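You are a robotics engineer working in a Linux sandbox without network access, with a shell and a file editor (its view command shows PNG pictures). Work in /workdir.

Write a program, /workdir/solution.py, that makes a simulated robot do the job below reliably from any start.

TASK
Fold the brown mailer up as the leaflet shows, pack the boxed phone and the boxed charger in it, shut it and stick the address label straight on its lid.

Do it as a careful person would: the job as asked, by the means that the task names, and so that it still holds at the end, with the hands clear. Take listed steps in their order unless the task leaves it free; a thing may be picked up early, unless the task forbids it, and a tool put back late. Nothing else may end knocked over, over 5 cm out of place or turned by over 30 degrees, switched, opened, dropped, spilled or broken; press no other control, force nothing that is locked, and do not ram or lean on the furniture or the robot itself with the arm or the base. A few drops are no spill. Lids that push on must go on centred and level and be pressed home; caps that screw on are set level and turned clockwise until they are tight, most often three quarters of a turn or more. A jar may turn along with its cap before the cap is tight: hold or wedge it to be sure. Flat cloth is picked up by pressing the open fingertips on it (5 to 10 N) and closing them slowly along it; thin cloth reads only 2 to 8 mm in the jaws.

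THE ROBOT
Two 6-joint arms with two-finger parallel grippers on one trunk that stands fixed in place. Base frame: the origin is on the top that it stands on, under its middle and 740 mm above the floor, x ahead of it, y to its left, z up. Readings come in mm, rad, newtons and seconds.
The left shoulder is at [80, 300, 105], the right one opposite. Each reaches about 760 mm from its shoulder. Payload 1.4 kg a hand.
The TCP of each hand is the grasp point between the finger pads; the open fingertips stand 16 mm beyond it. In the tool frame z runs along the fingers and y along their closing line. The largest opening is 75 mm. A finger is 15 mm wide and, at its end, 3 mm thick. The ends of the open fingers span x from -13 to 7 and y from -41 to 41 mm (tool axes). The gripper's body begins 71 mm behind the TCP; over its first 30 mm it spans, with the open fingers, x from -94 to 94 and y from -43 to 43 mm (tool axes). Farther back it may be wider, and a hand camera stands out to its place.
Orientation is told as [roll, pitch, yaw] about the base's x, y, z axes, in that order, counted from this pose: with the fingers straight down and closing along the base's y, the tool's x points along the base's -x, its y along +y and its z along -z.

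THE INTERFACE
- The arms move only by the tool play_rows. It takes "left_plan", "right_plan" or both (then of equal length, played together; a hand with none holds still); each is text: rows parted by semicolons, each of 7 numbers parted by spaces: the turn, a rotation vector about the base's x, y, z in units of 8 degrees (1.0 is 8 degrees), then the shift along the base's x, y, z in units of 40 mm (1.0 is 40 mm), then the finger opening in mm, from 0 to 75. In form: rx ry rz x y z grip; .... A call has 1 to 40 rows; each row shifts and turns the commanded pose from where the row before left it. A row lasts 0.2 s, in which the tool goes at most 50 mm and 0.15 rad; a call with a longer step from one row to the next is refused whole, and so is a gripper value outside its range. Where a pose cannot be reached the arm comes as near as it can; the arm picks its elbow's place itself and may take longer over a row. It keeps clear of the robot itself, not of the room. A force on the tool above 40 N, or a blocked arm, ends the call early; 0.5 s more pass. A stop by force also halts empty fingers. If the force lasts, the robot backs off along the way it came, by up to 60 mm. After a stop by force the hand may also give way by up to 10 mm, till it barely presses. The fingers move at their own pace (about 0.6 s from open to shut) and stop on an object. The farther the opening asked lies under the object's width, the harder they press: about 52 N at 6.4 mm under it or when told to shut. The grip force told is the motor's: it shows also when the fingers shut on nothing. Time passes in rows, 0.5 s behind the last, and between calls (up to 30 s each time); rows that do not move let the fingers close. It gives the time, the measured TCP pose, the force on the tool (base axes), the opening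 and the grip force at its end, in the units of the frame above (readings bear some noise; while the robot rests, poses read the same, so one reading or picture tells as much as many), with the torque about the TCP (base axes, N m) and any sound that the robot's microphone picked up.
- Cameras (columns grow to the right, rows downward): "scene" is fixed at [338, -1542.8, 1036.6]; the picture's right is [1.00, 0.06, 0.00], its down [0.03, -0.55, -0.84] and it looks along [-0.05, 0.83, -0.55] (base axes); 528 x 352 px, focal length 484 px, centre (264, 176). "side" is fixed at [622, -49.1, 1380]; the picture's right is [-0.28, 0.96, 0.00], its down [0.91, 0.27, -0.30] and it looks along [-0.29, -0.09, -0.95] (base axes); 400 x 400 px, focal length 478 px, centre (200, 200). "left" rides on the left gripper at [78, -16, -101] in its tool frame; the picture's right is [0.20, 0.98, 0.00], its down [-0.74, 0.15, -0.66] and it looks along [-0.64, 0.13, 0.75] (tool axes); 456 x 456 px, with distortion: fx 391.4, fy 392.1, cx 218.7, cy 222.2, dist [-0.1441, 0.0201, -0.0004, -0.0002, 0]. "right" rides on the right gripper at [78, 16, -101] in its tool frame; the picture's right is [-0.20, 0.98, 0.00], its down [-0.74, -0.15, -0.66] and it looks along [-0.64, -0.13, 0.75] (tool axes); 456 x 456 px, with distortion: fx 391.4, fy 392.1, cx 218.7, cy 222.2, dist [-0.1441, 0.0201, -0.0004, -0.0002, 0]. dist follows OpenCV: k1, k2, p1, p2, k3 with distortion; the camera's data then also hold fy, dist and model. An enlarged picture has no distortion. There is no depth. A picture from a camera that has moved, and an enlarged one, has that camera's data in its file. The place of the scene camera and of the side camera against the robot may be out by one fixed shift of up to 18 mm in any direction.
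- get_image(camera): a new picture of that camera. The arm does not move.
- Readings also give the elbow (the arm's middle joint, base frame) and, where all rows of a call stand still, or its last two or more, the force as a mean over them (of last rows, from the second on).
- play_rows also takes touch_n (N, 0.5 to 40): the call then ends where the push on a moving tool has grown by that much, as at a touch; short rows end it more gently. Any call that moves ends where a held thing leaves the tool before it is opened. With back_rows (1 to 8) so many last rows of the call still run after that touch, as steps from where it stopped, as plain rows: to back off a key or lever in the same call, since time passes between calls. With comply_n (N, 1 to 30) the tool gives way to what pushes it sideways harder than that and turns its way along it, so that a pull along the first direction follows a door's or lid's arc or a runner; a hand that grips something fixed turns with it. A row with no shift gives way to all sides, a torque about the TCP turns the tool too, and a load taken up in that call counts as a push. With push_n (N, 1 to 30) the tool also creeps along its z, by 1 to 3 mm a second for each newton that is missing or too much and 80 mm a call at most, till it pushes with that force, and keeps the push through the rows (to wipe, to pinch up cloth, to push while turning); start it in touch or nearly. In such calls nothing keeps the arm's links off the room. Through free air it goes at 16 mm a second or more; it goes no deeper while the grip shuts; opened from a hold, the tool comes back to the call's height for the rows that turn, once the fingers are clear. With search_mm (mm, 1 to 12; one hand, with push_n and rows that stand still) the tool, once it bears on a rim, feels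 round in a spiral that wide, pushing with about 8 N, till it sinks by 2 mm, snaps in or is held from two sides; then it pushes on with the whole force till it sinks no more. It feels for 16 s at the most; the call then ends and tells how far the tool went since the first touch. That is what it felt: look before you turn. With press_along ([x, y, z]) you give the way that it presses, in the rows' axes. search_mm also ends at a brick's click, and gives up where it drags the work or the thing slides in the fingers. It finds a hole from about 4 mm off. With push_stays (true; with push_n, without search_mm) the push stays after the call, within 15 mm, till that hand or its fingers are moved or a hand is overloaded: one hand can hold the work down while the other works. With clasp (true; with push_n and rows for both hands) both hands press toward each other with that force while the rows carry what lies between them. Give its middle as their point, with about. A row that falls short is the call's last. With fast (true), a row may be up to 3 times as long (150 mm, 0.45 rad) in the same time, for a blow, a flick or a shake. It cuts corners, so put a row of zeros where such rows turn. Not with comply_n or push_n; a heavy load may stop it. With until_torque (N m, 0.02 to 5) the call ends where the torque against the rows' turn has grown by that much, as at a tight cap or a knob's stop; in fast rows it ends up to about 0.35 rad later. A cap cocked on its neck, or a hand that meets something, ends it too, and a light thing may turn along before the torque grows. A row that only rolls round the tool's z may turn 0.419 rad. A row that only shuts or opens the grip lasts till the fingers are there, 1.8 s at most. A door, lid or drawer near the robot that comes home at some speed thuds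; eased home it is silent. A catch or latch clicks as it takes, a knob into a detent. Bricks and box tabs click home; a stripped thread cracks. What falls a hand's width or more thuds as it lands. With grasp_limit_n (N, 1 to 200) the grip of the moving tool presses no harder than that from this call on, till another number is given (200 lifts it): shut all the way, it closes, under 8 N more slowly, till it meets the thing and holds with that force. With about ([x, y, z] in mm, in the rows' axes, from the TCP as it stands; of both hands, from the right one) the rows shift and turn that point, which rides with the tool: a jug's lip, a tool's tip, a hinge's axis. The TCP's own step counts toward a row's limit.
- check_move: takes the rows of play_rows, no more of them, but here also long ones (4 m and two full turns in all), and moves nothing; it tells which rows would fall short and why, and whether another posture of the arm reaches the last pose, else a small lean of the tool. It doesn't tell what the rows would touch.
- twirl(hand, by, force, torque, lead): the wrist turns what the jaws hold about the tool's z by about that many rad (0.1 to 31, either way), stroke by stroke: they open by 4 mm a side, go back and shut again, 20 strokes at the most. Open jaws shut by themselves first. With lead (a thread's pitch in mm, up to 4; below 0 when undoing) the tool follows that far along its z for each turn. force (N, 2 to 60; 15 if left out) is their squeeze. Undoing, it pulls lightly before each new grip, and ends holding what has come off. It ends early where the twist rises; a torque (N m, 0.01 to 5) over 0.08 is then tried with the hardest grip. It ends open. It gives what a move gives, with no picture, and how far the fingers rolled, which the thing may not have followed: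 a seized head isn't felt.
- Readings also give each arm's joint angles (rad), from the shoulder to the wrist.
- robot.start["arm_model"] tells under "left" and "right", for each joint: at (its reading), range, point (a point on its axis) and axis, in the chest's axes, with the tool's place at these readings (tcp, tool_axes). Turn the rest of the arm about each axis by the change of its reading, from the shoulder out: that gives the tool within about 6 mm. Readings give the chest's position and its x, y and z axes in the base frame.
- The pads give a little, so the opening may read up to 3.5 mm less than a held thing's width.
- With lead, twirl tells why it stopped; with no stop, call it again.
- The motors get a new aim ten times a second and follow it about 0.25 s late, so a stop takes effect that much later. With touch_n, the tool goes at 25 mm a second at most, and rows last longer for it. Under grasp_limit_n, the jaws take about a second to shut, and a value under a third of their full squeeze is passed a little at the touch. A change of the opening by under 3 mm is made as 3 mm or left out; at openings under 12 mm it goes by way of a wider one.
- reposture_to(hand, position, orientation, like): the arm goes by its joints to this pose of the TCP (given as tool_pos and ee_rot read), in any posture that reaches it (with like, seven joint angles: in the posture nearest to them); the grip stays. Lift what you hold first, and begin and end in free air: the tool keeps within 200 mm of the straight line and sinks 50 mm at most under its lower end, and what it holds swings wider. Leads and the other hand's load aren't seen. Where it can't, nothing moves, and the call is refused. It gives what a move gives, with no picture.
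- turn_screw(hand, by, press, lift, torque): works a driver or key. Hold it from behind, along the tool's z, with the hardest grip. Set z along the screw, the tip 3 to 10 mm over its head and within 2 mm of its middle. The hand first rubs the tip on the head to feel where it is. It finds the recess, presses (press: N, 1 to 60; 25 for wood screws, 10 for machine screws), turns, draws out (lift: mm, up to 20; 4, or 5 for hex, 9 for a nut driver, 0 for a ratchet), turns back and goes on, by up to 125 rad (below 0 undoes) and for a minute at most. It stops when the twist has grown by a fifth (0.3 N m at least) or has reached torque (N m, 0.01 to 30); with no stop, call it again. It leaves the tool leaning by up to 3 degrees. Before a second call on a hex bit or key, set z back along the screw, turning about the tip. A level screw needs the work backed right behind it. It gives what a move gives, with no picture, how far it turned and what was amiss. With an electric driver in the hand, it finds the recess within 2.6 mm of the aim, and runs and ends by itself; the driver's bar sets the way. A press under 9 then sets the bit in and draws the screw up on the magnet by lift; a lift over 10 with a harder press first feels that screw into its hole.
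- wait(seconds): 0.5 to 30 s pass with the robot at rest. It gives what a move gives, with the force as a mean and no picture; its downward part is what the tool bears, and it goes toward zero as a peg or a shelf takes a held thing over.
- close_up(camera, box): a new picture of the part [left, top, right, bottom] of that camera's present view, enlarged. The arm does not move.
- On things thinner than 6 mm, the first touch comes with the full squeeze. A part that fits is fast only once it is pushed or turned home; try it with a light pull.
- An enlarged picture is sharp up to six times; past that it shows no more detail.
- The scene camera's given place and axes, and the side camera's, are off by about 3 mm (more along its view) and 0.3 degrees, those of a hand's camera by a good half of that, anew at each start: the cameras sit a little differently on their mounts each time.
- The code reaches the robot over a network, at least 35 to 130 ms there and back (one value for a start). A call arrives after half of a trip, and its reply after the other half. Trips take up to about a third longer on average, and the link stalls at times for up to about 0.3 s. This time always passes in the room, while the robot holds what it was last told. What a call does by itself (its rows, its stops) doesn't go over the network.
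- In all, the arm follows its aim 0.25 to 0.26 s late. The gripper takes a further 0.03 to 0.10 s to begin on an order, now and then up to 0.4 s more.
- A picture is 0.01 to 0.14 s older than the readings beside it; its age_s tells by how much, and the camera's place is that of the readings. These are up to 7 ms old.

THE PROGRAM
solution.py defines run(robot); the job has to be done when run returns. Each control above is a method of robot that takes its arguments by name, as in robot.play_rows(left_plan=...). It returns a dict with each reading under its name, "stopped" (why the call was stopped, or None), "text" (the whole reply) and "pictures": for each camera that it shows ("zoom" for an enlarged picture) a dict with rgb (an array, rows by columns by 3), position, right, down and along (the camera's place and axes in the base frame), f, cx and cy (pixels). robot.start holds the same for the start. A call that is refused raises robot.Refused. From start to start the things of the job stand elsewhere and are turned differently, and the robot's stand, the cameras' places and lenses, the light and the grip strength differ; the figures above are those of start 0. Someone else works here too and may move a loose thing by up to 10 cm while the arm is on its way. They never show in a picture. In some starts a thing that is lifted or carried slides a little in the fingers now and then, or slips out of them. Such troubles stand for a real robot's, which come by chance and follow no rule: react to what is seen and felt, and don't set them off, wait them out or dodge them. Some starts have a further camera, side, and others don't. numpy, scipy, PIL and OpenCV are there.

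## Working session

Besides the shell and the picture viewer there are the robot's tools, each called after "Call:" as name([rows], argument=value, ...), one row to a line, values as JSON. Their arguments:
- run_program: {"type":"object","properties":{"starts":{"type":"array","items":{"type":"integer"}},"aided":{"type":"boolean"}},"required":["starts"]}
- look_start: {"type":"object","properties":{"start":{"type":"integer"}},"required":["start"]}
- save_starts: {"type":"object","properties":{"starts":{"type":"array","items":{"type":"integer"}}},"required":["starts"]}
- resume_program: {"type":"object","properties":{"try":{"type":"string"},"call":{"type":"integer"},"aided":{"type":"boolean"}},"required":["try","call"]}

Start 0 reads:
time: 0.0
left_tool_pos: [398.8, 297.5, 131.6]
left_ee_rot: [-0.005, -0.003, 0.003]
left_wrist_force: [-0.6, 0.2, -0.4]
left_moment: [-0.05, 0.03, 0.0]
left_gripper_width: 75.0
left_grip_force: 0.1
left_joint angles: [0.003, 0.435, 0.0, 1.267, 1.436, 1.566, 0.009]
left_elbow: [191.0, 298.9, 345.0]
right_tool_pos: [398.3, -298.0, 131.0]
right_ee_rot: [0.003, -0.004, -0.006]
right_wrist_force: [-0.8, -0.4, -0.2]
right_moment: [0.05, -0.04, 0.02]
right_gripper_width: 75.0
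right_grip_force: 0.0
right_joint angles: [0.003, 0.433, 0.0, 1.272, 1.433, 1.567, 0.009]
right_elbow: [191.0, -299.9, 344.9]
chest position: [-0.3, -0.0, 105.0]
chest axes: [[1.0, 0.0, 0.0], [0.0, 1.0, 0.0], [0.0, 0.0, 1.0]]
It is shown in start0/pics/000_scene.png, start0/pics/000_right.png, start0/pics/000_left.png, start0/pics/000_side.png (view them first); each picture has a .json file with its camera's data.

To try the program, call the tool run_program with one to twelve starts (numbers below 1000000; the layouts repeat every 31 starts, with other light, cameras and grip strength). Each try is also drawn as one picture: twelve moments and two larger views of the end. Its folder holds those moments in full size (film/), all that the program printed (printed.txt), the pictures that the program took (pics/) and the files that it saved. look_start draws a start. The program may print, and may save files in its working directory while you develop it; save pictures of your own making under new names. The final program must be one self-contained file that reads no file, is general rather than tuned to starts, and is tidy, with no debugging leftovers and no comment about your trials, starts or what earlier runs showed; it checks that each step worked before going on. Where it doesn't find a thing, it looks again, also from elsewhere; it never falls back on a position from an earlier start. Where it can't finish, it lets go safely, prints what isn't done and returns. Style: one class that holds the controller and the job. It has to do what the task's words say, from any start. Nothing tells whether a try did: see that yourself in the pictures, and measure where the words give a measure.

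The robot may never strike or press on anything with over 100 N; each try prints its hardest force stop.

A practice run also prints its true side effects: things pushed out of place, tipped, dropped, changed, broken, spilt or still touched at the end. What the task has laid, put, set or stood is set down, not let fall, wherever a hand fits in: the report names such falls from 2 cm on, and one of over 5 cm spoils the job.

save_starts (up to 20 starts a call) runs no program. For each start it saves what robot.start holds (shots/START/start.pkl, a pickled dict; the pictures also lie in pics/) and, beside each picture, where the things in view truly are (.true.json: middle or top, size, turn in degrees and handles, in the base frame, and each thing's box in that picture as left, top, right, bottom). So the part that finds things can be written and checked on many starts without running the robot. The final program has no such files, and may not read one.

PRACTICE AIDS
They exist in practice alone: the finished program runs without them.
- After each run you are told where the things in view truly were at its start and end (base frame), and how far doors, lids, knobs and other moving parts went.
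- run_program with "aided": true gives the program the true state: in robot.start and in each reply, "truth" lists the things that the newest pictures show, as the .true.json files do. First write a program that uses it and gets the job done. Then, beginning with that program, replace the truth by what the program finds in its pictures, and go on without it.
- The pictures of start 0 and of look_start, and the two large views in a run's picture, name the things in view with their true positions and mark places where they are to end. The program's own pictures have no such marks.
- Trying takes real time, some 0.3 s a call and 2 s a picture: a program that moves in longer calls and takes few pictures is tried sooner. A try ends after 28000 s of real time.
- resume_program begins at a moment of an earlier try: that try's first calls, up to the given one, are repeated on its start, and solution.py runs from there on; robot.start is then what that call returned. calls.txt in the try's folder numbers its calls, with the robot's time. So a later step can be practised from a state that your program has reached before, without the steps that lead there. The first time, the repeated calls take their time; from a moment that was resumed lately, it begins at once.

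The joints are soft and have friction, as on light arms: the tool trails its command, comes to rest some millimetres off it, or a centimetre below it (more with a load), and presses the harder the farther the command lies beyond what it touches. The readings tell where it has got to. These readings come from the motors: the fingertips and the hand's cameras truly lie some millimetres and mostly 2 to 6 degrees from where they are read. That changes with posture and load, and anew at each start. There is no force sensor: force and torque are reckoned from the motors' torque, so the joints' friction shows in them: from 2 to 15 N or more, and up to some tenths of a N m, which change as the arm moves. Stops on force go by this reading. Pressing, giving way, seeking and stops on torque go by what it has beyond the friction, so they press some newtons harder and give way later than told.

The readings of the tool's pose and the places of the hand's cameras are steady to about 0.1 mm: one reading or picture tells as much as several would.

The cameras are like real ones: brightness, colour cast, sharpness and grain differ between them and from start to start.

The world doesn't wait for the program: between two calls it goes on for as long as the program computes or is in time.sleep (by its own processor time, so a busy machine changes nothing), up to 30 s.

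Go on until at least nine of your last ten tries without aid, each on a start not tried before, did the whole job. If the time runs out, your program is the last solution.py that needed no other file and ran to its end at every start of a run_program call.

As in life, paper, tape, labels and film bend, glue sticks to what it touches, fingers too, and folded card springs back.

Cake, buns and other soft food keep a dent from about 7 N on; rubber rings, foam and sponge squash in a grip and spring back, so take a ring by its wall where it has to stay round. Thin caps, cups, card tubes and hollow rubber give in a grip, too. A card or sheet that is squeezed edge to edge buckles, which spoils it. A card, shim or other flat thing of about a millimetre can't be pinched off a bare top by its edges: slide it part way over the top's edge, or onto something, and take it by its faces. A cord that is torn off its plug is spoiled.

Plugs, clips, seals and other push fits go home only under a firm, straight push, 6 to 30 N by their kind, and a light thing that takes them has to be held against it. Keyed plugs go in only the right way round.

```bash
cd /workdir; ls -laR . | head -50; cat start0/pics/*.json; nproc; free -g; python3 -V
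```

```text
.:
total 16
drwxr-xr-x  4 agent agent 4096 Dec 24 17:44 .
drwxr-xr-x 22 root  root  4096 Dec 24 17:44 ..
drwxr-xr-x  2 agent agent 4096 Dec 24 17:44 pics
drwxr-xr-x  3 agent agent 4096 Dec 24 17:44 start0

./pics:
total 8
drwxr-xr-x 2 agent agent 4096 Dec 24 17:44 .
drwxr-xr-x 4 agent agent 4096 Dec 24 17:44 ..

./start0:
total 12
drwxr-xr-x 3 agent agent 4096 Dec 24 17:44 .
drwxr-xr-x 4 agent agent 4096 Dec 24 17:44 ..
drwxr-xr-x 2 agent agent 4096 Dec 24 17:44 pics

./start0/pics:
total 976
drwxr-xr-x 2 agent agent   4096 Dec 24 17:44 .
drwxr-xr-x 3 agent agent   4096 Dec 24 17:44 ..
-rw-r--r-- 1 agent agent    275 Jan  1  1970 000_left.json
-rw-r--r-- 1 agent agent 261497 Jan  1  1970 000_left.png
-rw-r--r-- 1 agent agent    275 Jan  1  1970 000_right.json
-rw-r--r-- 1 agent agent 195890 Jan  1  1970 000_right.png
-rw-r--r-- 1 agent agent    196 Jan  1  1970 000_scene.json
-rw-r--r-- 1 agent agent 247807 Jan  1  1970 000_scene.png
-rw-r--r-- 1 agent agent    194 Jan  1  1970 000_side.json
-rw-r--r-- 1 agent agent 263988 Jan  1  1970 000_side.png
{"position": [321.1, 281.4, 231.7], "right": [-0.2071, 0.9783, -0.0051], "down": [0.7354, 0.1591, 0.6587], "along": [0.6453, 0.1327, -0.7523], "f": 391.4, "cx": 218.7, "cy": 222.2, "fy": 392.1, "dist": [-0.1441, 0.0201, -0.0004, -0.0002, 0], "model": "radial", "age_s": 0.11}{"position": [319.7, -281.5, 232.8], "right": [0.2087, 0.978, 0.0048], "down": [0.735, -0.1601, 0.6589], "along": [0.6451, -0.1339, -0.7522], "f": 391.4, "cx": 218.7, "cy": 222.2, "fy": 392.1, "dist": [-0.1441, 0.0201, -0.0004, -0.0002, 0], "model": "radial", "age_s": 0.093}{"position": [338.0, -1542.8, 1036.6], "right": [0.9982, 0.0603, 0.0], "down": [0.033, -0.5471, -0.8364], "along": [-0.0504, 0.8349, -0.5481], "f": 483.6, "cx": 264.0, "cy":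 176.0, "age_s": 0.112}{"position": [622.0, -49.1, 1380.0], "right": [-0.2842, 0.9588, 0.0], "down": [0.9146, 0.2711, -0.2999], "along": [-0.2875, -0.0852, -0.954], "f": 477.7, "cx": 200.0, "cy": 200.0, "age_s": 0.09}2
               total        used        free      shared  buff/cache   available
Mem:               3           0           3           0           0           3
Swap:              0           0           0
Python 3.13.15
```

View /workdir/start0/pics/000_scene.png

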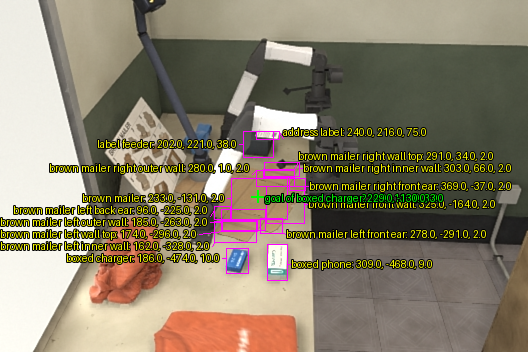

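View /workdir/start0/pics/000_side.png

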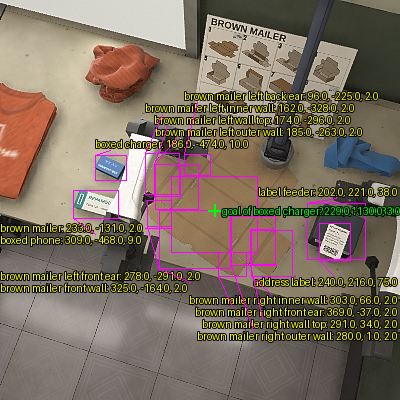

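View /workdir/start0/pics/000_left.png

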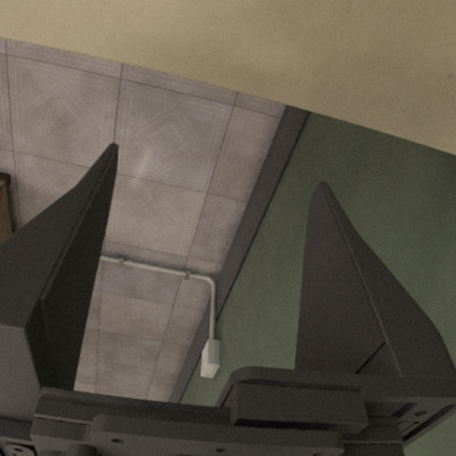

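View /workdir/start0/pics/000_right.png

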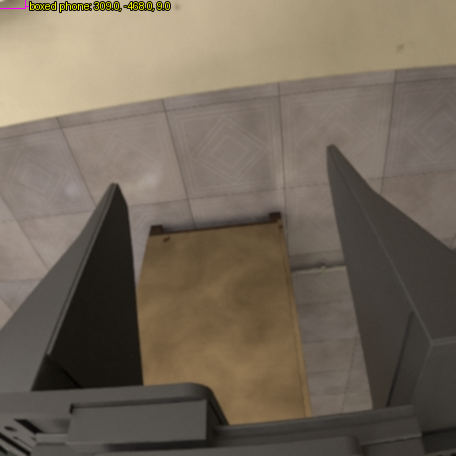

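Call:
save_starts(starts=[0,1,2,3,4,5,6,7,8,9,10,11,12,13,14,15,16,17,18,19])

```text
shots/0: start.pkl, pics/000_scene.true.json, pics/000_right.true.json, pics/000_left.true.json, pics/000_side.true.json
shots/1: start.pkl, pics/000_scene.true.json, pics/000_right.true.json, pics/000_left.true.json, pics/000_side.true.json
shots/2: start.pkl, pics/000_scene.true.json, pics/000_right.true.json, pics/000_left.true.json, pics/000_side.true.json
shots/3: start.pkl, pics/000_scene.true.json, pics/000_right.true.json, pics/000_left.true.json, pics/000_side.true.json
shots/4: start.pkl, pics/000_scene.true.json, pics/000_right.true.json, pics/000_left.true.json, pics/000_side.true.json
shots/5: start.pkl, pics/000_scene.true.json, pics/000_right.true.json, pics/000_left.true.json, pics/000_side.true.json
shots/6: start.pkl, pics/000_scene.true.json, pics/000_right.true.json, pics/000_left.true.json, pics/000_side.true.json
shots/7: start.pkl, pics/000_scene.true.json, pics/000_right.true.json, pics/000_left.true.json, pics/000_side.true.json
shots/8: start.pkl, pics/000_scene.true.json, pics/000_right.true.json, pics/000_left.true.json, pics/000_side.true.json
shots/9: start.pkl, pics/000_scene.true.json, pics/000_right.true.json, pics/000_left.true.json, pics/000_side.true.json
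shots/10: start.pkl, pics/000_scene.true.json, pics/000_right.true.json, pics/000_left.true.json, pics/000_side.true.json
shots/11: start.pkl, pics/000_scene.true.json, pics/000_right.true.json, pics/000_left.true.json, pics/000_side.true.json
shots/12: start.pkl, pics/000_scene.true.json, pics/000_right.true.json, pics/000_left.true.json, pics/000_side.true.json
shots/13: start.pkl, pics/000_scene.true.json, pics/000_right.true.json, pics/000_left.true.json, pics/000_side.true.json
shots/14: start.pkl, pics/000_scene.true.json, pics/000_right.true.json, pics/000_left.true.json, pics/000_side.true.json
shots/15: start.pkl, pics/000_scene.true.json, pics/000_right.true.json, pics/000_left.true.json, pics/000_side.true.json
shots/16: start.pkl, pics/000_scene.true.json, pics/000_right.true.json, pics/000_left.true.json, pics/000_side.true.json
shots/17: start.pkl, pics/000_scene.true.json, pics/000_right.true.json, pics/000_left.true.json, pics/000_side.true.json
shots/18: start.pkl, pics/000_scene.true.json, pics/000_right.true.json, pics/000_left.true.json, pics/000_side.true.json
shots/19: start.pkl, pics/000_scene.true.json, pics/000_right.true.json, pics/000_left.true.json, pics/000_side.true.json
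```

Call:
save_starts(starts=[20,21,22,23,24,25,26,27,28,29,30])

```text
shots/20: start.pkl, pics/000_scene.true.json, pics/000_right.true.json, pics/000_left.true.json, pics/000_side.true.json
shots/21: start.pkl, pics/000_scene.true.json, pics/000_right.true.json, pics/000_left.true.json, pics/000_side.true.json
shots/22: start.pkl, pics/000_scene.true.json, pics/000_right.true.json, pics/000_left.true.json, pics/000_side.true.json
shots/23: start.pkl, pics/000_scene.true.json, pics/000_right.true.json, pics/000_left.true.json, pics/000_side.true.json
shots/24: start.pkl, pics/000_scene.true.json, pics/000_right.true.json, pics/000_left.true.json, pics/000_side.true.json
shots/25: start.pkl, pics/000_scene.true.json, pics/000_right.true.json, pics/000_left.true.json, pics/000_side.true.json
shots/26: start.pkl, pics/000_scene.true.json, pics/000_right.true.json, pics/000_left.true.json, pics/000_side.true.json
shots/27: start.pkl, pics/000_scene.true.json, pics/000_right.true.json, pics/000_left.true.json, pics/000_side.true.json
shots/28: start.pkl, pics/000_scene.true.json, pics/000_right.true.json, pics/000_left.true.json, pics/000_side.true.json
shots/29: start.pkl, pics/000_scene.true.json, pics/000_right.true.json, pics/000_left.true.json, pics/000_side.true.json
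shots/30: start.pkl, pics/000_scene.true.json, pics/000_right.true.json, pics/000_left.true.json, pics/000_side.true.json
```

```bash
cd /workdir; ls shots/0 shots/0/pics; python3 -c "
import json
d=json.load(open('shots/0/pics/000_scene.true.json'))
print(type(d))
if isinstance(d,dict):
  for k,v in d.items():
    if isinstance(v,list):
      for e in v: print(k,e)
    else: print(k,v)
else:
  for e in d: print(e)
import pickle
s=pickle.load(open('shots/0/start.pkl','rb'))
for k,v in s.items():
  if k!='pictures': print(k,':',v)
print({k:list(v.keys()) for k,v in s['pictures'].items()})
"
```

```text
shots/0:
pics
start.pkl

shots/0/pics:
000_left.json
000_left.png
000_left.true.json
000_right.json
000_right.png
000_right.true.json
000_scene.json
000_scene.png
000_scene.true.json
000_side.json
000_side.png
000_side.true.json
<class 'dict'>
time_s 0.0
things {'name': 'brown mailer', 'centre': [233.0, -131.0, 2.0], 'size': [216.0, 133.0, 3.0], 'yaw': 70.0, 'tilt': 0, 'foot_top_z': [0.0, 3.0], 'box': [231, 178, 287, 219]}
things {'name': 'boxed phone', 'centre': [309.0, -468.0, 9.0], 'size': [135.0, 56.0, 18.0], 'yaw': 90.0, 'tilt': 0, 'foot_top_z': [0.0, 18.0], 'box': [267, 244, 287, 280]}
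things {'name': 'brown mailer inside', 'top': [229.0, -130.0, 3.0], 'size': [172.0, 106.0], 'yaw': 70.0}
things {'name': 'boxed charger', 'centre': [186.0, -474.0, 10.0], 'size': [80.0, 46.0, 20.0], 'yaw': -100.0, 'tilt': 0, 'foot_top_z': [0.0, 20.0], 'box': [226, 248, 248, 273]}
things {'name': 'address label', 'centre': [240.0, 216.0, 75.0], 'size': [60.0, 90.0, 0.0], 'yaw': 83.0, 'tilt': 0, 'foot_top_z': [74.0, 76.0], 'box': [256, 131, 279, 139]}
things {'name': 'brown mailer left front ear', 'centre': [278.0, -291.0, 2.0], 'handles': [[266.0, -312.0, 2.0]], 'moves': 'turns', 'axis': [-0.94, 0.34, 0.0], 'pivot': [290.0, -263.0, 2.0], 'now': -0.0, 'shut_open': [90.0, 0.0], 'box': [260, 218, 282, 233]}
things {'name': 'brown mailer front wall', 'centre': [325.0, -164.0, 2.0], 'moves': 'turns', 'axis': [-0.34, -0.94, 0.0], 'pivot': [295.0, -153.0, 2.0], 'now': 0.0, 'shut_open': [90.0, 0.0], 'box': [266, 186, 304, 223]}
things {'name': 'label feeder', 'centre': [202.0, 221.0, 38.0], 'size': [120.0, 118.0, 75.0], 'yaw': 83.0, 'tilt': 0, 'foot_top_z': [0.0, 75.0], 'box': [243, 131, 273, 157]}
things {'name': 'brown mailer left outer wall', 'centre': [185.0, -263.0, 2.0], 'moves': 'turns', 'axis': [-0.94, 0.34, 0.0], 'pivot': [196.0, -233.0, 2.0], 'now': 0.0, 'shut_open': [90.0, 0.0], 'box': [221, 209, 265, 230]}
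things {'name': 'brown mailer left wall top', 'centre': [174.0, -296.0, 2.0], 'moves': 'turns', 'axis': [-0.94, 0.34, 0.0], 'pivot': [175.0, -292.0, 2.0], 'now': 0.0, 'shut_open': [90.0, 0.0], 'box': [222, 220, 257, 231]}
things {'name': 'brown mailer left inner wall', 'centre': [162.0, -328.0, 2.0], 'handles': [[154.0, -350.0, 2.0]], 'moves': 'turns', 'axis': [-0.94, 0.34, 0.0], 'pivot': [173.0, -299.0, 2.0], 'now': 0.0, 'shut_open': [90.0, 0.0], 'box': [214, 221, 256, 242]}
things {'name': 'brown mailer right inner wall', 'centre': [303.0, 66.0, 2.0], 'handles': [[311.0, 88.0, 2.0]], 'moves': 'turns', 'axis': [0.94, -0.34, 0.0], 'pivot': [293.0, 37.0, 2.0], 'now': 0.0, 'shut_open': [90.0, 0.0], 'box': [264, 162, 299, 176]}
things {'name': 'brown mailer right front ear', 'centre': [369.0, -37.0, 2.0], 'handles': [[374.0, -12.0, 2.0]], 'moves': 'turns', 'axis': [0.94, -0.34, 0.0], 'pivot': [361.0, -65.0, 2.0], 'now': -0.0, 'shut_open': [90.0, 0.0], 'box': [289, 178, 305, 190]}
things {'name': 'brown mailer right wall top', 'centre': [291.0, 34.0, 2.0], 'moves': 'turns', 'axis': [0.94, -0.34, 0.0], 'pivot': [290.0, 30.0, 2.0], 'now': 0.0, 'shut_open': [90.0, 0.0], 'box': [263, 169, 294, 177]}
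things {'name': 'brown mailer left back ear', 'centre': [96.0, -225.0, 2.0], 'handles': [[92.0, -250.0, 2.0]], 'moves': 'turns', 'axis': [-0.94, 0.34, 0.0], 'pivot': [104.0, -197.0, 2.0], 'now': 0.0, 'shut_open': [90.0, 0.0], 'box': [214, 206, 230, 219]}
things {'name': 'brown mailer right outer wall', 'centre': [280.0, 1.0, 2.0], 'moves': 'turns', 'axis': [0.94, -0.34, 0.0], 'pivot': [269.0, -29.0, 2.0], 'now': 0.0, 'shut_open': [90.0, 0.0], 'box': [256, 170, 294, 186]}
stopped : None
text : time: 0.0
left_tool_pos: [398.8, 297.5, 131.6]
left_ee_rot: [-0.005, -0.003, 0.003]
left_wrist_force: [-0.6, 0.2, -0.4]
left_moment: [-0.05, 0.03, 0.0]
left_gripper_width: 75.0
left_grip_force: 0.1
left_joint angles: [0.003, 0.435, 0.0, 1.267, 1.436, 1.566, 0.009]
left_elbow: [191.0, 298.9, 345.0]
right_tool_pos: [398.3, -298.0, 131.0]
right_ee_rot: [0.003, -0.004, -0.006]
right_wrist_force: [-0.8, -0.4, -0.2]
right_moment: [0.05, -0.04, 0.02]
right_gripper_width: 75.0
right_grip_force: 0.0
right_joint angles: [0.003, 0.433, 0.0, 1.272, 1.433, 1.567, 0.009]
right_elbow: [191.0, -299.9, 344.9]
chest position: [-0.3, -0.0, 105.0]
chest axes: [[1.0, 0.0, 0.0], [0.0, 1.0, 0.0], [0.0, 0.0, 1.0]]
time : 0.0
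left_tool_pos : [398.8, 297.5, 131.6]
left_ee_rot : [-0.005, -0.003, 0.003]
left_wrist_force : [-0.6, 0.2, -0.4]
left_moment : [-0.05, 0.03, 0.0]
left_gripper_width : 75.0
left_grip_force : 0.1
left_joint angles : [0.003, 0.435, 0.0, 1.267, 1.436, 1.566, 0.009]
left_elbow : [191.0, 298.9, 345.0]
right_tool_pos : [398.3, -298.0, 131.0]
right_ee_rot : [0.003, -0.004, -0.006]
right_wrist_force : [-0.8, -0.4, -0.2]
right_moment : [0.05, -0.04, 0.02]
right_gripper_width : 75.0
right_grip_force : 0.0
right_joint angles : [0.003, 0.433, 0.0, 1.272, 1.433, 1.567, 0.009]
right_elbow : [191.0, -299.9, 344.9]
chest position : [-0.3, -0.0, 105.0]
chest axes : [[1.0, 0.0, 0.0], [0.0, 1.0, 0.0], [0.0, 0.0, 1.0]]
arm_model : {'left': {'at': [0.00384, 0.43424, 0.0, 1.26746, 1.43606, 1.56573, 0.0082], 'range': [[-2.58309, 3.01942], [-1.53589, 2.05949], [0.0, 0.0], [0.03491, 3.05433], [-1.53589, 1.53589], [0.03491, 3.10669], [-2.05949, 2.05949]], 'point': [[60.0, 300.0, -40.9], [80.0, 299.9, 0.0], [80.0, 299.9, 0.0], [191.0, 299.5, 239.5], [441.8, 298.5, 267.1], [481.6, 298.4, 193.2], [442.2, 298.3, 157.8]], 'axis': [[0.0, 0.0, -1.0], [0.0039, 1.0, 0.0], [0.0, 0.0, 0.0], [0.0039, 1.0, 0.0], [0.0039, 1.0, 0.0], [1.0, -0.0039, 0.0038], [-0.0038, 0.005, 1.0]], 'slides': [False, False, False, False, False, False, False], 'tcp': [398.7, 297.5, 26.6], 'tool_axes': [[-1.0, -0.0043, -0.0038], [-0.0043, 1.0, -0.0051], [0.0038, -0.005, -1.0]]}, 'right': {'at': [0.00297, 0.43232, 0.0, 1.27252, 1.43292, 1.56713, 0.0089], 'range': [[-2.58309, 3.01942], [-1.53589, 2.05949], [0.0, 0.0], [0.03491, 3.05433], [-1.53589, 1.53589], [0.03491, 3.10669], [-2.05949, 2.05949]], 'point': [[60.0, -300.0, -40.9], [80.0, -299.9, 0.0], [80.0, -299.9, 0.0], [190.6, -299.6, 239.7], [441.4, -298.9, 266.4], [481.2, -298.8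, 192.6], [441.9, -298.7, 157.1]], 'axis': [[0.0, 0.0, 1.0], [-0.0029, 1.0, 0.0], [0.0, 0.0, 0.0], [-0.0029, 1.0, 0.0], [-0.0029, 1.0, 0.0], [-1.0, -0.0029, -0.0038], [0.0038, 0.0037, -1.0]], 'slides': [False, False, False, False, False, False, False], 'tcp': [398.4, -298.0, 26.0], 'tool_axes': [[-1.0, 0.006, -0.0038], [0.006, 1.0, 0.0037], [0.0038, 0.0037, -1.0]]}}
{'scene': ['position', 'right', 'down', 'along', 'f', 'cx', 'cy', 'age_s', 'rgb'], 'right': ['position', 'right', 'down', 'along', 'f', 'cx', 'cy', 'fy', 'dist', 'model', 'age_s', 'rgb'], 'left': ['position', 'right', 'down', 'along', 'f', 'cx', 'cy', 'fy', 'dist', 'model', 'age_s', 'rgb'], 'side': ['position', 'right', 'down', 'along', 'f', 'cx', 'cy', 'age_s', 'rgb']}
```

```bash
cd /workdir; mkdir -p tools view; cat > tools/mont.py <<'E'
import sys, cv2, numpy as np
def mont(paths, out, cols=3, scale=1.0, labels=None):
    ims=[cv2.imread(p) if isinstance(p,str) else p for p in paths]
    ims=[cv2.resize(i,None,fx=scale,fy=scale,interpolation=cv2.INTER_CUBIC if scale>1 else cv2.INTER_AREA) for i in ims]
    h=max(i.shape[0] for i in ims); w=max(i.shape[1] for i in ims)
    rows=(len(ims)+cols-1)//cols
    M=np.zeros((rows*h,cols*w,3),np.uint8)
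    for k,i in enumerate(ims):
        r,c=divmod(k,cols); M[r*h:r*h+i.shape[0],c*w:c*w+i.shape[1]]=i
        l=labels[k] if labels else (paths[k].split('/')[-1] if isinstance(paths[k],str) else '')
        cv2.putText(M,l,(c*w+3,r*h+13),0,0.45,(0,255,255),1,cv2.LINE_AA)
    cv2.imwrite(out,M)
if __name__=='__main__':
    mont(sys.argv[4:],sys.argv[1],int(sys.argv[2]),float(sys.argv[3]))
E
python3 - <<'E'
import json,os,pickle,sys
sys.path.insert(0,'tools')
from mont import mont
for s in range(31):
    th={}
    for c in ['scene','side','left','right']:
        p=f'shots/{s}/pics/000_{c}.true.json'
        if os.path.exists(p):
            for t in json.load(open(p))['things']: th[t['name']]=t
    st=pickle.load(open(f'shots/{s}/start.pkl','rb'))
    def f(n):
        t=th.get(n)
        return (t['centre'],t['size'],t['yaw']) if t else None
    print(s,list(st['pictures']),st['pictures']['scene']['position'], st['left_tool_pos'], st['chest position'])
    print('    M',f('brown mailer'),'P',f('boxed phone'),'C',f('boxed charger'));print('    L',f('address label'),'F',f('label feeder'))
mont([f'shots/{s}/pics/000_scene.png' for s in range(12)],'view/a.png',3,1.0,[str(s) for s in range(12)])
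E
```

```text
0 ['scene', 'right', 'left', 'side'] [  338.  -1542.8  1036.6] [398.8, 297.5, 131.6] [-0.3, -0.0, 105.0]
    M ([233.0, -131.0, 2.0], [216.0, 133.0, 3.0], 70.0) P ([309.0, -468.0, 9.0], [135.0, 56.0, 18.0], 90.0) C ([186.0, -474.0, 10.0], [80.0, 46.0, 20.0], -100.0)
    L ([240.0, 216.0, 75.0], [60.0, 90.0, 0.0], 83.0) F ([202.0, 221.0, 38.0], [120.0, 118.0, 75.0], 83.0)
1 ['scene', 'right', 'left', 'side'] [  520.1 -1050.4  1149.9] [396.5, 297.6, 131.9] [0.1, -0.0, 105.0]
    M ([293.0, -226.0, 2.0], [216.0, 133.0, 3.0], 91.0) P ([299.0, -630.0, 9.0], [135.0, 56.0, 18.0], 112.0) C ([157.0, -593.0, 10.0], [80.0, 46.0, 20.0], 177.0)
    L ([287.0, 117.0, 75.0], [60.0, 90.0, 0.0], 102.0) F ([250.0, 109.0, 38.0], [120.0, 118.0, 75.0], 102.0)
2 ['scene', 'right', 'left', 'side'] [  994.8 -1028.5   869.4] [398.2, 297.7, 129.4] [0.0, -0.1, 104.9]
    M ([251.0, -228.0, 2.0], [216.0, 133.0, 3.0], 119.0) P ([312.0, -614.0, 9.0], [135.0, 56.0, 18.0], -166.0) C ([173.0, -538.0, 10.0], [80.0, 46.0, 20.0], 15.0)
    L ([240.0, 167.0, 75.0], [60.0, 90.0, 0.0], 74.0) F ([204.0, 177.0, 38.0], [120.0, 118.0, 75.0], 74.0)
3 ['scene', 'right', 'left', 'side'] [  453.5 -1023.4   716.9] [399.5, 297.3, 119.2] [-0.0, 0.0, 105.0]
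    M ([270.0, -182.0, 2.0], [216.0, 133.0, 3.0], 117.0) P ([313.0, -671.0, 9.0], [135.0, 56.0, 18.0], 99.0) C ([131.0, -635.0, 10.0], [80.0, 46.0, 20.0], -149.0)
    L ([192.0, 113.0, 75.0], [60.0, 90.0, 0.0], 70.0) F ([156.0, 126.0, 38.0], [120.0, 118.0, 75.0], 70.0)
4 ['scene', 'right', 'left', 'side'] [-112.5  492.9  873.5] [398.7, 297.3, 131.7] [-0.1, -0.1, 104.8]
    M ([263.0, 59.0, 2.0], [216.0, 133.0, 3.0], 93.0) P ([286.0, -313.0, 9.0], [135.0, 56.0, 18.0], -107.0) C ([154.0, -248.0, 10.0], [80.0, 46.0, 20.0], 93.0)
    L ([242.0, 392.0, 75.0], [60.0, 90.0, 0.0], 80.0) F ([205.0, 399.0, 38.0], [120.0, 118.0, 75.0], 80.0)
5 ['scene', 'right', 'left', 'side'] [ 625.5 -628.7  951.3] [398.1, 297.8, 131.7] [-0.0, 0.1, 104.9]
    M ([312.0, -187.0, 2.0], [216.0, 133.0, 3.0], 82.0) P ([280.0, -626.0, 9.0], [135.0, 56.0, 18.0], 62.0) C ([134.0, -594.0, 10.0], [80.0, 46.0, 20.0], 91.0)
    L ([258.0, 169.0, 75.0], [60.0, 90.0, 0.0], 84.0) F ([220.0, 173.0, 38.0], [120.0, 118.0, 75.0], 84.0)
6 ['scene', 'right', 'left', 'side'] [ 507.7 -472.3  834. ] [396.7, 297.3, 132.7] [-0.1, 0.1, 105.0]
    M ([233.0, 133.0, 2.0], [216.0, 133.0, 3.0], 103.0) P ([258.0, -230.0, 9.0], [135.0, 56.0, 18.0], -36.0) C ([147.0, -195.0, 10.0], [80.0, 46.0, 20.0], -91.0)
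    L ([250.0, 514.0, 75.0], [60.0, 90.0, 0.0], 77.0) F ([213.0, 522.0, 38.0], [120.0, 118.0, 75.0], 77.0)
7 ['scene', 'right', 'left', 'side'] [ 1050.1 -1346.5  1216. ] [399.6, 297.6, 114.5] [0.1, -0.1, 104.9]
    M ([248.0, -196.0, 2.0], [216.0, 133.0, 3.0], 55.0) P ([311.0, -659.0, 9.0], [135.0, 56.0, 18.0], -6.0) C ([163.0, -582.0, 10.0], [80.0, 46.0, 20.0], -59.0)
    L ([286.0, 155.0, 75.0], [60.0, 90.0, 0.0], 90.0) F ([248.0, 155.0, 38.0], [120.0, 118.0, 75.0], 90.0)
8 ['scene', 'right', 'left', 'side'] [ 463.7 -813.4  915.2] [399.1, 297.3, 122.1] [-0.1, -0.0, 104.9]
    M ([239.0, -241.0, 2.0], [216.0, 133.0, 3.0], 65.0) P ([276.0, -662.0, 9.0], [135.0, 56.0, 18.0], -92.0) C ([153.0, -600.0, 10.0], [80.0, 46.0, 20.0], 90.0)
    L ([181.0, 91.0, 75.0], [60.0, 90.0, 0.0], 54.0) F None
9 ['scene', 'right', 'left', 'side'] [ 877.4 -916.5 1101.9] [399.1, 297.4, 118.9] [-0.1, -0.1, 105.0]
    M ([271.0, -229.0, 2.0], [216.0, 133.0, 3.0], 73.0) P ([318.0, -631.0, 9.0], [135.0, 56.0, 18.0], -31.0) C ([161.0, -581.0, 10.0], [80.0, 46.0, 20.0], 18.0)
    L ([182.0, 96.0, 75.0], [60.0, 90.0, 0.0], 111.0) F None
10 ['scene', 'right', 'left', 'side'] [ 1154.6 -1213.7  1223.8] [399.3, 297.5, 122.8] [-0.1, -0.3, 104.8]
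    M ([246.0, -210.0, 2.0], [216.0, 133.0, 3.0], 70.0) P ([317.0, -620.0, 9.0], [135.0, 56.0, 18.0], 155.0) C ([171.0, -581.0, 10.0], [80.0, 46.0, 20.0], -68.0)
    L ([219.0, 191.0, 75.0], [60.0, 90.0, 0.0], 89.0) F ([181.0, 192.0, 38.0], [120.0, 118.0, 75.0], 89.0)
11 ['scene', 'right', 'left', 'side'] [680.7 257.2 918. ] [397.3, 297.7, 134.1] [-0.1, -0.0, 104.8]
    M ([303.0, -208.0, 2.0], [216.0, 133.0, 3.0], 90.0) P ([272.0, -644.0, 9.0], [135.0, 56.0, 18.0], 174.0) C ([180.0, -541.0, 10.0], [80.0, 46.0, 20.0], -75.0)
    L ([371.0, 167.0, 75.0], [60.0, 90.0, 0.0], 85.0) F ([333.0, 170.0, 38.0], [120.0, 118.0, 75.0], 85.0)
12 ['scene', 'right', 'left', 'side'] [ 797.8 -978.4 1008.2] [398.5, 297.8, 133.4] [-0.2, -0.1, 104.8]
    M ([237.0, -206.0, 2.0], [216.0, 133.0, 3.0], 124.0) P ([285.0, -567.0, 9.0], [135.0, 56.0, 18.0], 33.0) C ([147.0, -605.0, 10.0], [80.0, 46.0, 20.0], 131.0)
    L ([274.0, 160.0, 75.0], [60.0, 90.0, 0.0], 99.0) F ([236.0, 154.0, 38.0], [120.0, 118.0, 75.0], 99.0)
13 ['scene', 'right', 'left', 'side'] [-162.7  496.5  851.9] [398.6, 297.1, 131.8] [0.0, -0.1, 105.1]
    M ([262.0, 17.0, 2.0], [216.0, 133.0, 3.0], 92.0) P ([286.0, -343.0, 9.0], [135.0, 56.0, 18.0], -174.0) C ([173.0, -410.0, 10.0], [80.0, 46.0, 20.0], 87.0)
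    L ([367.0, 341.0, 75.0], [60.0, 90.0, 0.0], 83.0) F ([330.0, 346.0, 38.0], [120.0, 118.0, 75.0], 83.0)
14 ['scene', 'right', 'left', 'side'] [ 472.9 -762.3  966. ] [398.8, 297.3, 124.9] [-0.1, -0.0, 104.9]
    M ([238.0, -233.0, 2.0], [216.0, 133.0, 3.0], 96.0) P ([268.0, -674.0, 9.0], [135.0, 56.0, 18.0], 109.0) C ([148.0, -605.0, 10.0], [80.0, 46.0, 20.0], -168.0)
    L ([211.0, 172.0, 75.0], [60.0, 90.0, 0.0], 86.0) F ([173.0, 174.0, 38.0], [120.0, 118.0, 75.0], 86.0)
15 ['scene', 'right', 'left', 'side'] [ 672.2 -998.3 1096.1] [399.4, 297.3, 119.5] [0.0, 0.1, 104.8]
    M ([223.0, -184.0, 2.0], [216.0, 133.0, 3.0], 80.0) P ([272.0, -572.0, 9.0], [135.0, 56.0, 18.0], 122.0) C ([114.0, -630.0, 10.0], [80.0, 46.0, 20.0], 125.0)
    L ([252.0, 181.0, 75.0], [60.0, 90.0, 0.0], 99.0) F ([215.0, 175.0, 38.0], [120.0, 118.0, 75.0], 99.0)
16 ['scene', 'right', 'left', 'side'] [  990.4 -1104.6   824.4] [399.4, 297.4, 113.4] [-0.0, -0.1, 105.0]
    M ([305.0, -149.0, 2.0], [216.0, 133.0, 3.0], 94.0) P ([281.0, -654.0, 9.0], [135.0, 56.0, 18.0], 83.0) C ([167.0, -546.0, 10.0], [80.0, 46.0, 20.0], 27.0)
    L ([355.0, 155.0, 75.0], [60.0, 90.0, 0.0], 71.0) F ([319.0, 167.0, 38.0], [120.0, 118.0, 75.0], 71.0)
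17 ['scene', 'right', 'left', 'side'] [ 419.8 -797.6  930.8] [399.2, 297.7, 124.9] [0.1, 0.0, 105.2]
    M ([282.0, -210.0, 2.0], [216.0, 133.0, 3.0], 107.0) P ([276.0, -653.0, 9.0], [135.0, 56.0, 18.0], 87.0) C ([161.0, -545.0, 10.0], [80.0, 46.0, 20.0], 152.0)
    L ([251.0, 169.0, 75.0], [60.0, 90.0, 0.0], 90.0) F ([213.0, 169.0, 38.0], [120.0, 118.0, 75.0], 90.0)
18 ['scene', 'right', 'left', 'side'] [  505.5 -1002.    640.5] [398.9, 297.3, 134.5] [0.0, -0.2, 105.0]
    M ([260.0, -190.0, 2.0], [216.0, 133.0, 3.0], 110.0) P ([315.0, -612.0, 9.0], [135.0, 56.0, 18.0], -95.0) C ([194.0, -588.0, 10.0], [80.0, 46.0, 20.0], -41.0)
    L ([176.0, 144.0, 75.0], [60.0, 90.0, 0.0], 107.0) F ([140.0, 133.0, 38.0], [120.0, 118.0, 75.0], 107.0)
19 ['scene', 'right', 'left', 'side'] [596.7 304.2 902.8] [398.3, 297.4, 133.7] [0.1, 0.0, 105.0]
    M ([256.0, -159.0, 2.0], [216.0, 133.0, 3.0], 66.0) P ([310.0, -454.0, 9.0], [135.0, 56.0, 18.0], -15.0) C ([158.0, -498.0, 10.0], [80.0, 46.0, 20.0], 69.0)
    L ([257.0, 256.0, 75.0], [60.0, 90.0, 0.0], 88.0) F ([219.0, 258.0, 38.0], [120.0, 118.0, 75.0], 88.0)
20 ['scene', 'right', 'left', 'side'] [ 533.1 -780.3  920.1] [397.3, 297.4, 133.3] [-0.1, 0.1, 105.1]
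    M ([291.0, -220.0, 2.0], [216.0, 133.0, 3.0], 84.0) P ([280.0, -664.0, 9.0], [135.0, 56.0, 18.0], 86.0) C ([131.0, -609.0, 10.0], [80.0, 46.0, 20.0], 67.0)
    L ([302.0, 176.0, 75.0], [60.0, 90.0, 0.0], 83.0) F ([264.0, 180.0, 38.0], [120.0, 118.0, 75.0], 83.0)
21 ['scene', 'right', 'left', 'side'] [518.  469.9 895.3] [396.2, 297.0, 131.7] [0.0, 0.1, 104.9]
    M ([249.0, 18.0, 2.0], [216.0, 133.0, 3.0], 117.0) P ([289.0, -396.0, 9.0], [135.0, 56.0, 18.0], -22.0) C ([171.0, -386.0, 10.0], [80.0, 46.0, 20.0], -81.0)
    L ([326.0, 293.0, 75.0], [60.0, 90.0, 0.0], 87.0) F ([288.0, 295.0, 38.0], [120.0, 118.0, 75.0], 87.0)
22 ['scene', 'right', 'left', 'side'] [742.7 366.6 757. ] [397.0, 297.6, 132.7] [0.1, -0.1, 105.1]
    M ([265.0, -153.0, 2.0], [216.0, 133.0, 3.0], 74.0) P ([280.0, -602.0, 9.0], [135.0, 56.0, 18.0], -102.0) C ([152.0, -495.0, 10.0], [80.0, 46.0, 20.0], -33.0)
    L ([180.0, 131.0, 75.0], [60.0, 90.0, 0.0], 102.0) F None
23 ['scene', 'right', 'left', 'side'] [ 711.3 -912.2 1207.6] [398.8, 297.4, 126.6] [-0.1, 0.0, 105.1]
    M ([280.0, -226.0, 2.0], [216.0, 133.0, 3.0], 114.0) P ([290.0, -663.0, 9.0], [135.0, 56.0, 18.0], 82.0) C ([167.0, -636.0, 10.0], [80.0, 46.0, 20.0], -29.0)
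    L ([215.0, 122.0, 75.0], [60.0, 90.0, 0.0], 88.0) F ([177.0, 124.0, 38.0], [120.0, 118.0, 75.0], 88.0)
24 ['scene', 'right', 'left', 'side'] [ 400.9 -770.8  954.7] [398.5, 297.6, 135.4] [-0.1, 0.1, 105.0]
    M ([281.0, -220.0, 2.0], [216.0, 133.0, 3.0], 115.0) P ([295.0, -641.0, 9.0], [135.0, 56.0, 18.0], 75.0) C ([185.0, -605.0, 10.0], [80.0, 46.0, 20.0], 65.0)
    L ([243.0, 87.0, 75.0], [60.0, 90.0, 0.0], 80.0) F ([206.0, 93.0, 38.0], [120.0, 118.0, 75.0], 80.0)
25 ['scene', 'right', 'left', 'side'] [ 776.9 -965.1 1084.1] [399.5, 297.2, 121.2] [0.3, -0.2, 104.9]
    M ([265.0, -232.0, 2.0], [216.0, 133.0, 3.0], 72.0) P ([246.0, -620.0, 9.0], [135.0, 56.0, 18.0], -70.0) C ([135.0, -629.0, 10.0], [80.0, 46.0, 20.0], -9.0)
    L ([161.0, 124.0, 75.0], [60.0, 90.0, 0.0], 107.0) F None
26 ['scene', 'right', 'left', 'side'] [  986.7 -1472.9  1019.2] [399.2, 297.5, 120.4] [-0.1, 0.0, 104.9]
    M ([310.0, -238.0, 2.0], [216.0, 133.0, 3.0], 81.0) P ([282.0, -614.0, 9.0], [135.0, 56.0, 18.0], -145.0) C ([129.0, -553.0, 10.0], [80.0, 46.0, 20.0], 99.0)
    L ([233.0, 138.0, 75.0], [60.0, 90.0, 0.0], 124.0) F ([202.0, 117.0, 38.0], [120.0, 118.0, 75.0], 124.0)
27 ['scene', 'right', 'left', 'side'] [ 1533.7 -1497.1  1387.8] [398.5, 297.2, 134.8] [-0.0, 0.1, 105.1]
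    M ([271.0, -250.0, 2.0], [216.0, 133.0, 3.0], 60.0) P ([275.0, -595.0, 9.0], [135.0, 56.0, 18.0], 94.0) C ([164.0, -541.0, 10.0], [80.0, 46.0, 20.0], 96.0)
    L ([354.0, 88.0, 75.0], [60.0, 90.0, 0.0], 89.0) F ([316.0, 89.0, 38.0], [120.0, 118.0, 75.0], 89.0)
28 ['scene', 'right', 'left', 'side'] [  437.4 -1040.8   680.9] [398.9, 297.3, 131.9] [0.0, 0.0, 105.1]
    M ([249.0, -290.0, 2.0], [216.0, 133.0, 3.0], 87.0) P ([315.0, -657.0, 9.0], [135.0, 56.0, 18.0], -119.0) C ([142.0, -611.0, 10.0], [80.0, 46.0, 20.0], -59.0)
    L ([332.0, 119.0, 75.0], [60.0, 90.0, 0.0], 114.0) F ([297.0, 103.0, 38.0], [120.0, 118.0, 75.0], 114.0)
29 ['scene', 'right', 'left', 'side'] [  921.5 -1171.3  1428.2] [397.4, 297.1, 131.8] [-0.0, -0.1, 105.0]
    M ([273.0, -234.0, 2.0], [216.0, 133.0, 3.0], 113.0) P ([320.0, -620.0, 9.0], [135.0, 56.0, 18.0], -139.0) C ([151.0, -635.0, 10.0], [80.0, 46.0, 20.0], 126.0)
    L ([297.0, 105.0, 75.0], [60.0, 90.0, 0.0], 69.0) F ([262.0, 118.0, 38.0], [120.0, 118.0, 75.0], 69.0)
30 ['scene', 'right', 'left', 'side'] [ 1260.1 -1644.3  1409. ] [396.6, 297.5, 132.0] [0.1, -0.0, 105.1]
    M ([229.0, -73.0, 2.0], [216.0, 133.0, 3.0], 59.0) P ([319.0, -525.0, 9.0], [135.0, 56.0, 18.0], -109.0) C ([168.0, -498.0, 10.0], [80.0, 46.0, 20.0], 142.0)
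    L ([251.0, 267.0, 75.0], [60.0, 90.0, 0.0], 99.0) F ([213.0, 261.0, 38.0], [120.0, 118.0, 75.0], 99.0)
```

View /workdir/view/a.png

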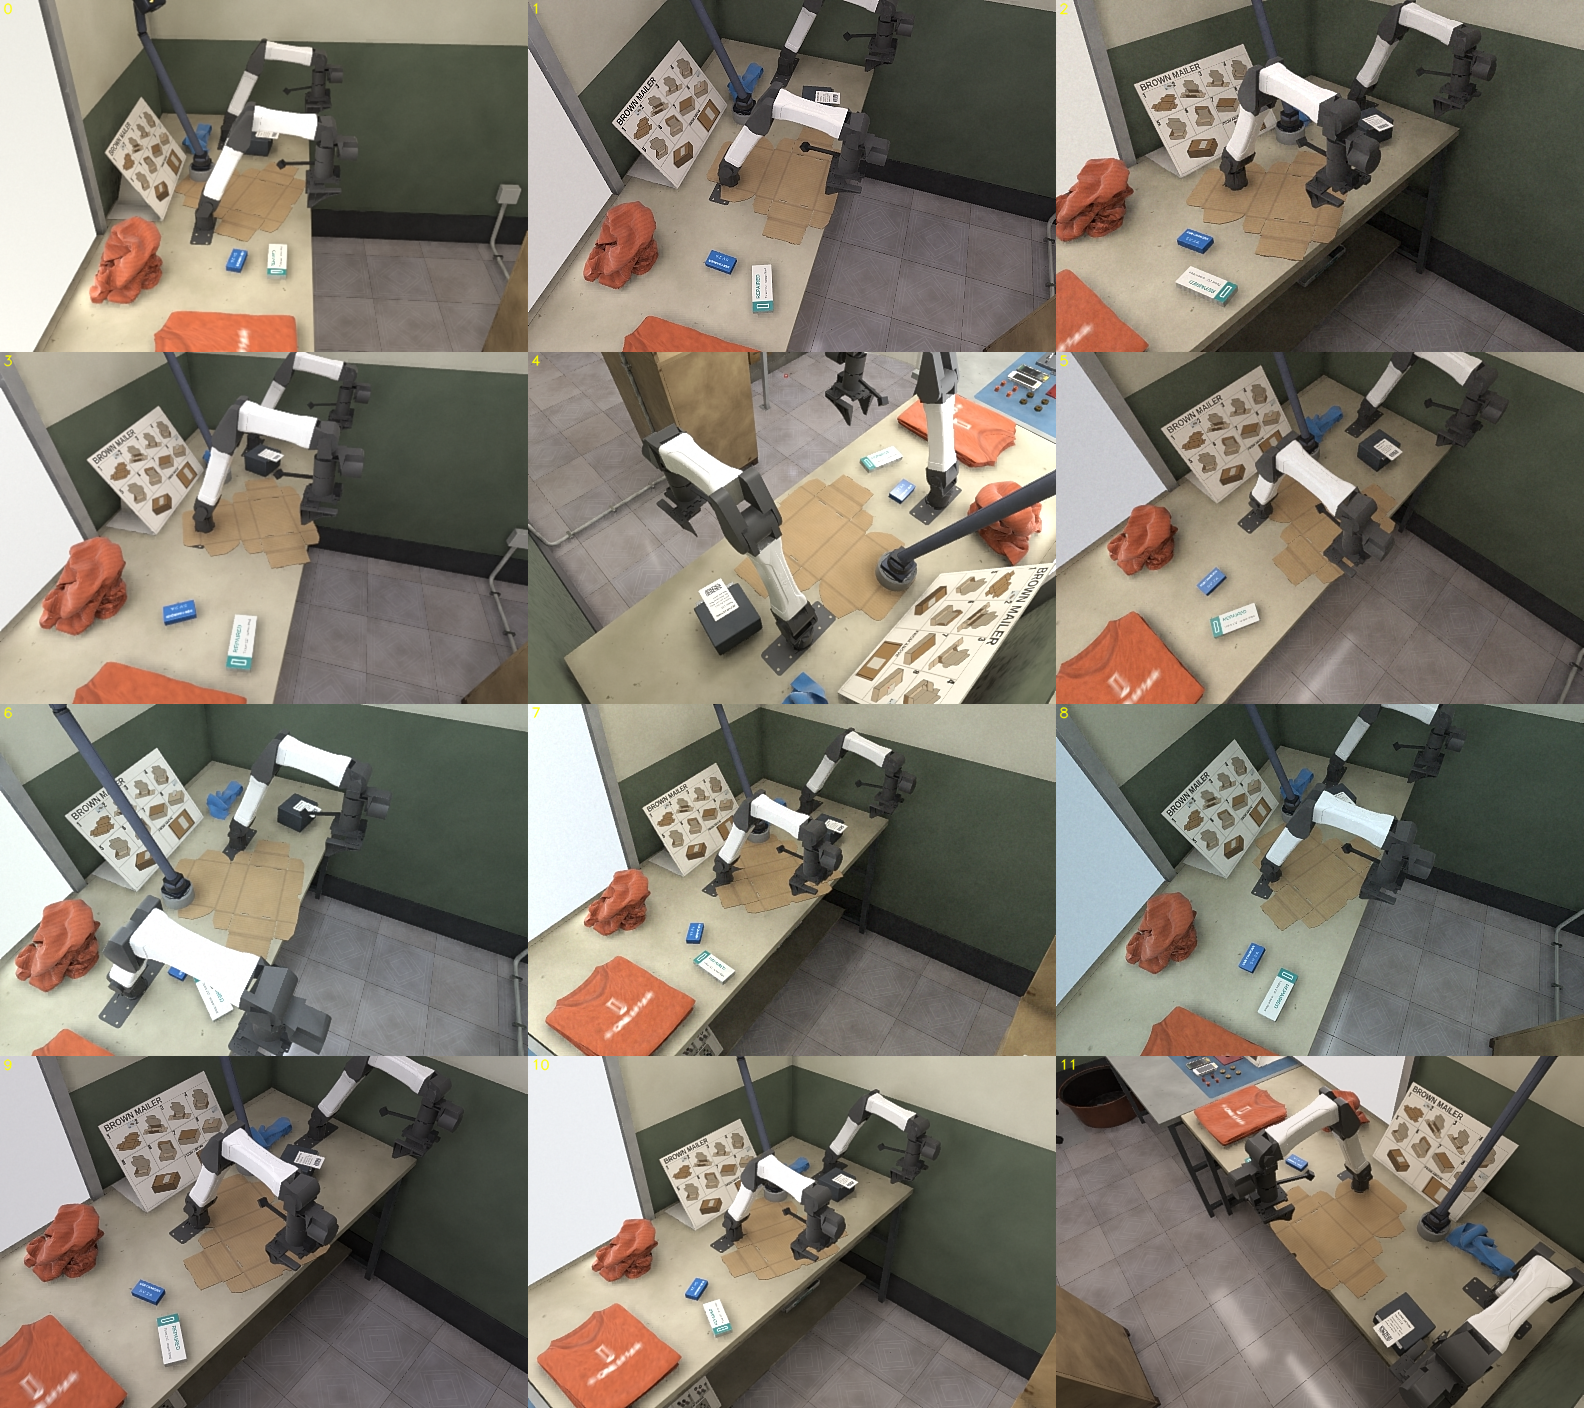

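```bash
cd /workdir; python3 - <<'E'
import json,os,pickle,sys
sys.path.insert(0,'tools')
from mont import mont
mont([f'shots/{s}/pics/000_side.png' for s in range(16)],'view/a.png',4,1.0,[str(s) for s in range(16)])
for s in range(31):
    st=pickle.load(open(f'shots/{s}/start.pkl','rb'))
    p=st['pictures']['side']
    print(s,p['position'],p['along'],p['f'],p['rgb'].shape, st['pictures']['scene']['f'], st['pictures']['left']['f'],st['pictures']['left']['rgb'].shape)
E
```

```text
0 [ 622.   -49.1 1380. ] [-0.2875 -0.0852 -0.954 ] 477.7 (400, 400, 3) 483.6 391.4 (456, 456, 3)
1 [ 741.1 -362.2 1386.6] [-0.3347  0.1248 -0.934 ] 447.0 (400, 400, 3) 421.2 391.4 (456, 456, 3)
2 [ 436.1   47.2 1111. ] [-0.0915 -0.2396 -0.9665] 329.6 (400, 400, 3) 483.6 391.4 (456, 456, 3)
3 [ 415.6   77.5 1103. ] [-0.1412 -0.3204 -0.9367] 363.5 (400, 400, 3) 309.6 391.4 (456, 456, 3)
4 [ 576.4  169.3 1374.8] [-0.2117 -0.1217 -0.9697] 466.7 (400, 400, 3) 356.1 391.4 (456, 456, 3)
5 [ 508.3   33.  1074.4] [-0.1751 -0.2598 -0.9496] 328.0 (400, 400, 3) 313.5 391.4 (456, 456, 3)
6 [ 509.6  186.5 1064.6] [-0.2835 -0.0634 -0.9569] 319.0 (400, 400, 3) 320.2 391.4 (456, 456, 3)
7 [ 415.2   28.4 1133.3] [-0.0733 -0.2149 -0.9739] 323.2 (400, 400, 3) 483.6 391.4 (456, 456, 3)
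8 [ 585.7 -384.  1445. ] [-0.2077  0.122  -0.9705] 462.1 (400, 400, 3) 302.7 391.4 (456, 456, 3)
9 [ 396.5   87.  1105.6] [-0.125  -0.3212 -0.9387] 373.6 (400, 400, 3) 469.2 391.4 (456, 456, 3)
10 [ 556.7 -265.4 1463.5] [-0.196   0.0576 -0.9789] 458.6 (400, 400, 3) 483.6 391.4 (456, 456, 3)
11 [ 617.9 -392.2 1423. ] [-0.1943  0.1556 -0.9685] 433.1 (400, 400, 3) 321.1 391.4 (456, 456, 3)
12 [ 526.5  -24.1 1054.3] [-0.2012 -0.2006 -0.9588] 326.8 (400, 400, 3) 474.0 391.4 (456, 456, 3)
13 [ 610.6 -357.4 1404.1] [-0.1982  0.2654 -0.9435] 467.1 (400, 400, 3) 360.1 391.4 (456, 456, 3)
14 [ 620.7 -259.6 1452.6] [-0.2919  0.0168 -0.9563] 443.3 (400, 400, 3) 286.7 391.4 (456, 456, 3)
15 [ 546.8  -43.8 1062.7] [-0.2571 -0.1749 -0.9504] 331.0 (400, 400, 3) 449.4 391.4 (456, 456, 3)
16 [ 431.7  -30.1 1115.8] [-0.0203 -0.1586 -0.9871] 284.5 (400, 400, 3) 483.6 391.4 (456, 456, 3)
17 [ 570.2  199.  1387.7] [-0.1946 -0.3049 -0.9323] 488.0 (400, 400, 3) 288.9 391.4 (456, 456, 3)
18 [ 472.4   62.8 1084.4] [-0.1657 -0.2943 -0.9412] 346.4 (400, 400, 3) 331.3 391.4 (456, 456, 3)
19 [ 441.7  -24.6 1422.2] [-0.0849 -0.0843 -0.9928] 457.2 (400, 400, 3) 350.5 391.4 (456, 456, 3)
20 [ 233.    19.8 1125.4] [ 0.0723 -0.2319 -0.97  ] 323.8 (400, 400, 3) 299.5 391.4 (456, 456, 3)
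21 [ 439.7 -101.6 1089.5] [-0.0713  0.0854 -0.9938] 339.2 (400, 400, 3) 415.3 391.4 (456, 456, 3)
22 [ 532.2  -84.7 1075. ] [-0.24   -0.1575 -0.9579] 324.9 (400, 400, 3) 478.7 391.4 (456, 456, 3)
23 [ 375.5  150.8 1075.7] [-0.1284 -0.3753 -0.918 ] 373.5 (400, 400, 3) 437.5 391.4 (456, 456, 3)
24 [ 401.3  104.4 1084.6] [-0.1371 -0.3323 -0.9332] 376.8 (400, 400, 3) 301.4 391.4 (456, 456, 3)
25 [ 582.  -380.1 1425.4] [-0.2502  0.1003 -0.963 ] 471.0 (400, 400, 3) 469.0 391.4 (456, 456, 3)
26 [ 412.8   47.4 1088.9] [-0.1137 -0.255  -0.9602] 351.6 (400, 400, 3) 483.6 391.4 (456, 456, 3)
27 [ 703.8 -395.1 1373.1] [-0.3061  0.1624 -0.9381] 469.7 (400, 400, 3) 483.6 391.4 (456, 456, 3)
28 [ 389.2 -447.8 1124.1] [-0.0016  0.1529 -0.9882] 312.4 (400, 400, 3) 317.2 391.4 (456, 456, 3)
29 [ 568.2 -227.6 1462.8] [-0.2307 -0.034  -0.9724] 493.1 (400, 400, 3) 483.6 391.4 (456, 456, 3)
30 [ 547.3 -174.8 1066.9] [-0.252   0.0739 -0.9649] 310.1 (400, 400, 3) 483.6 391.4 (456, 456, 3)
```

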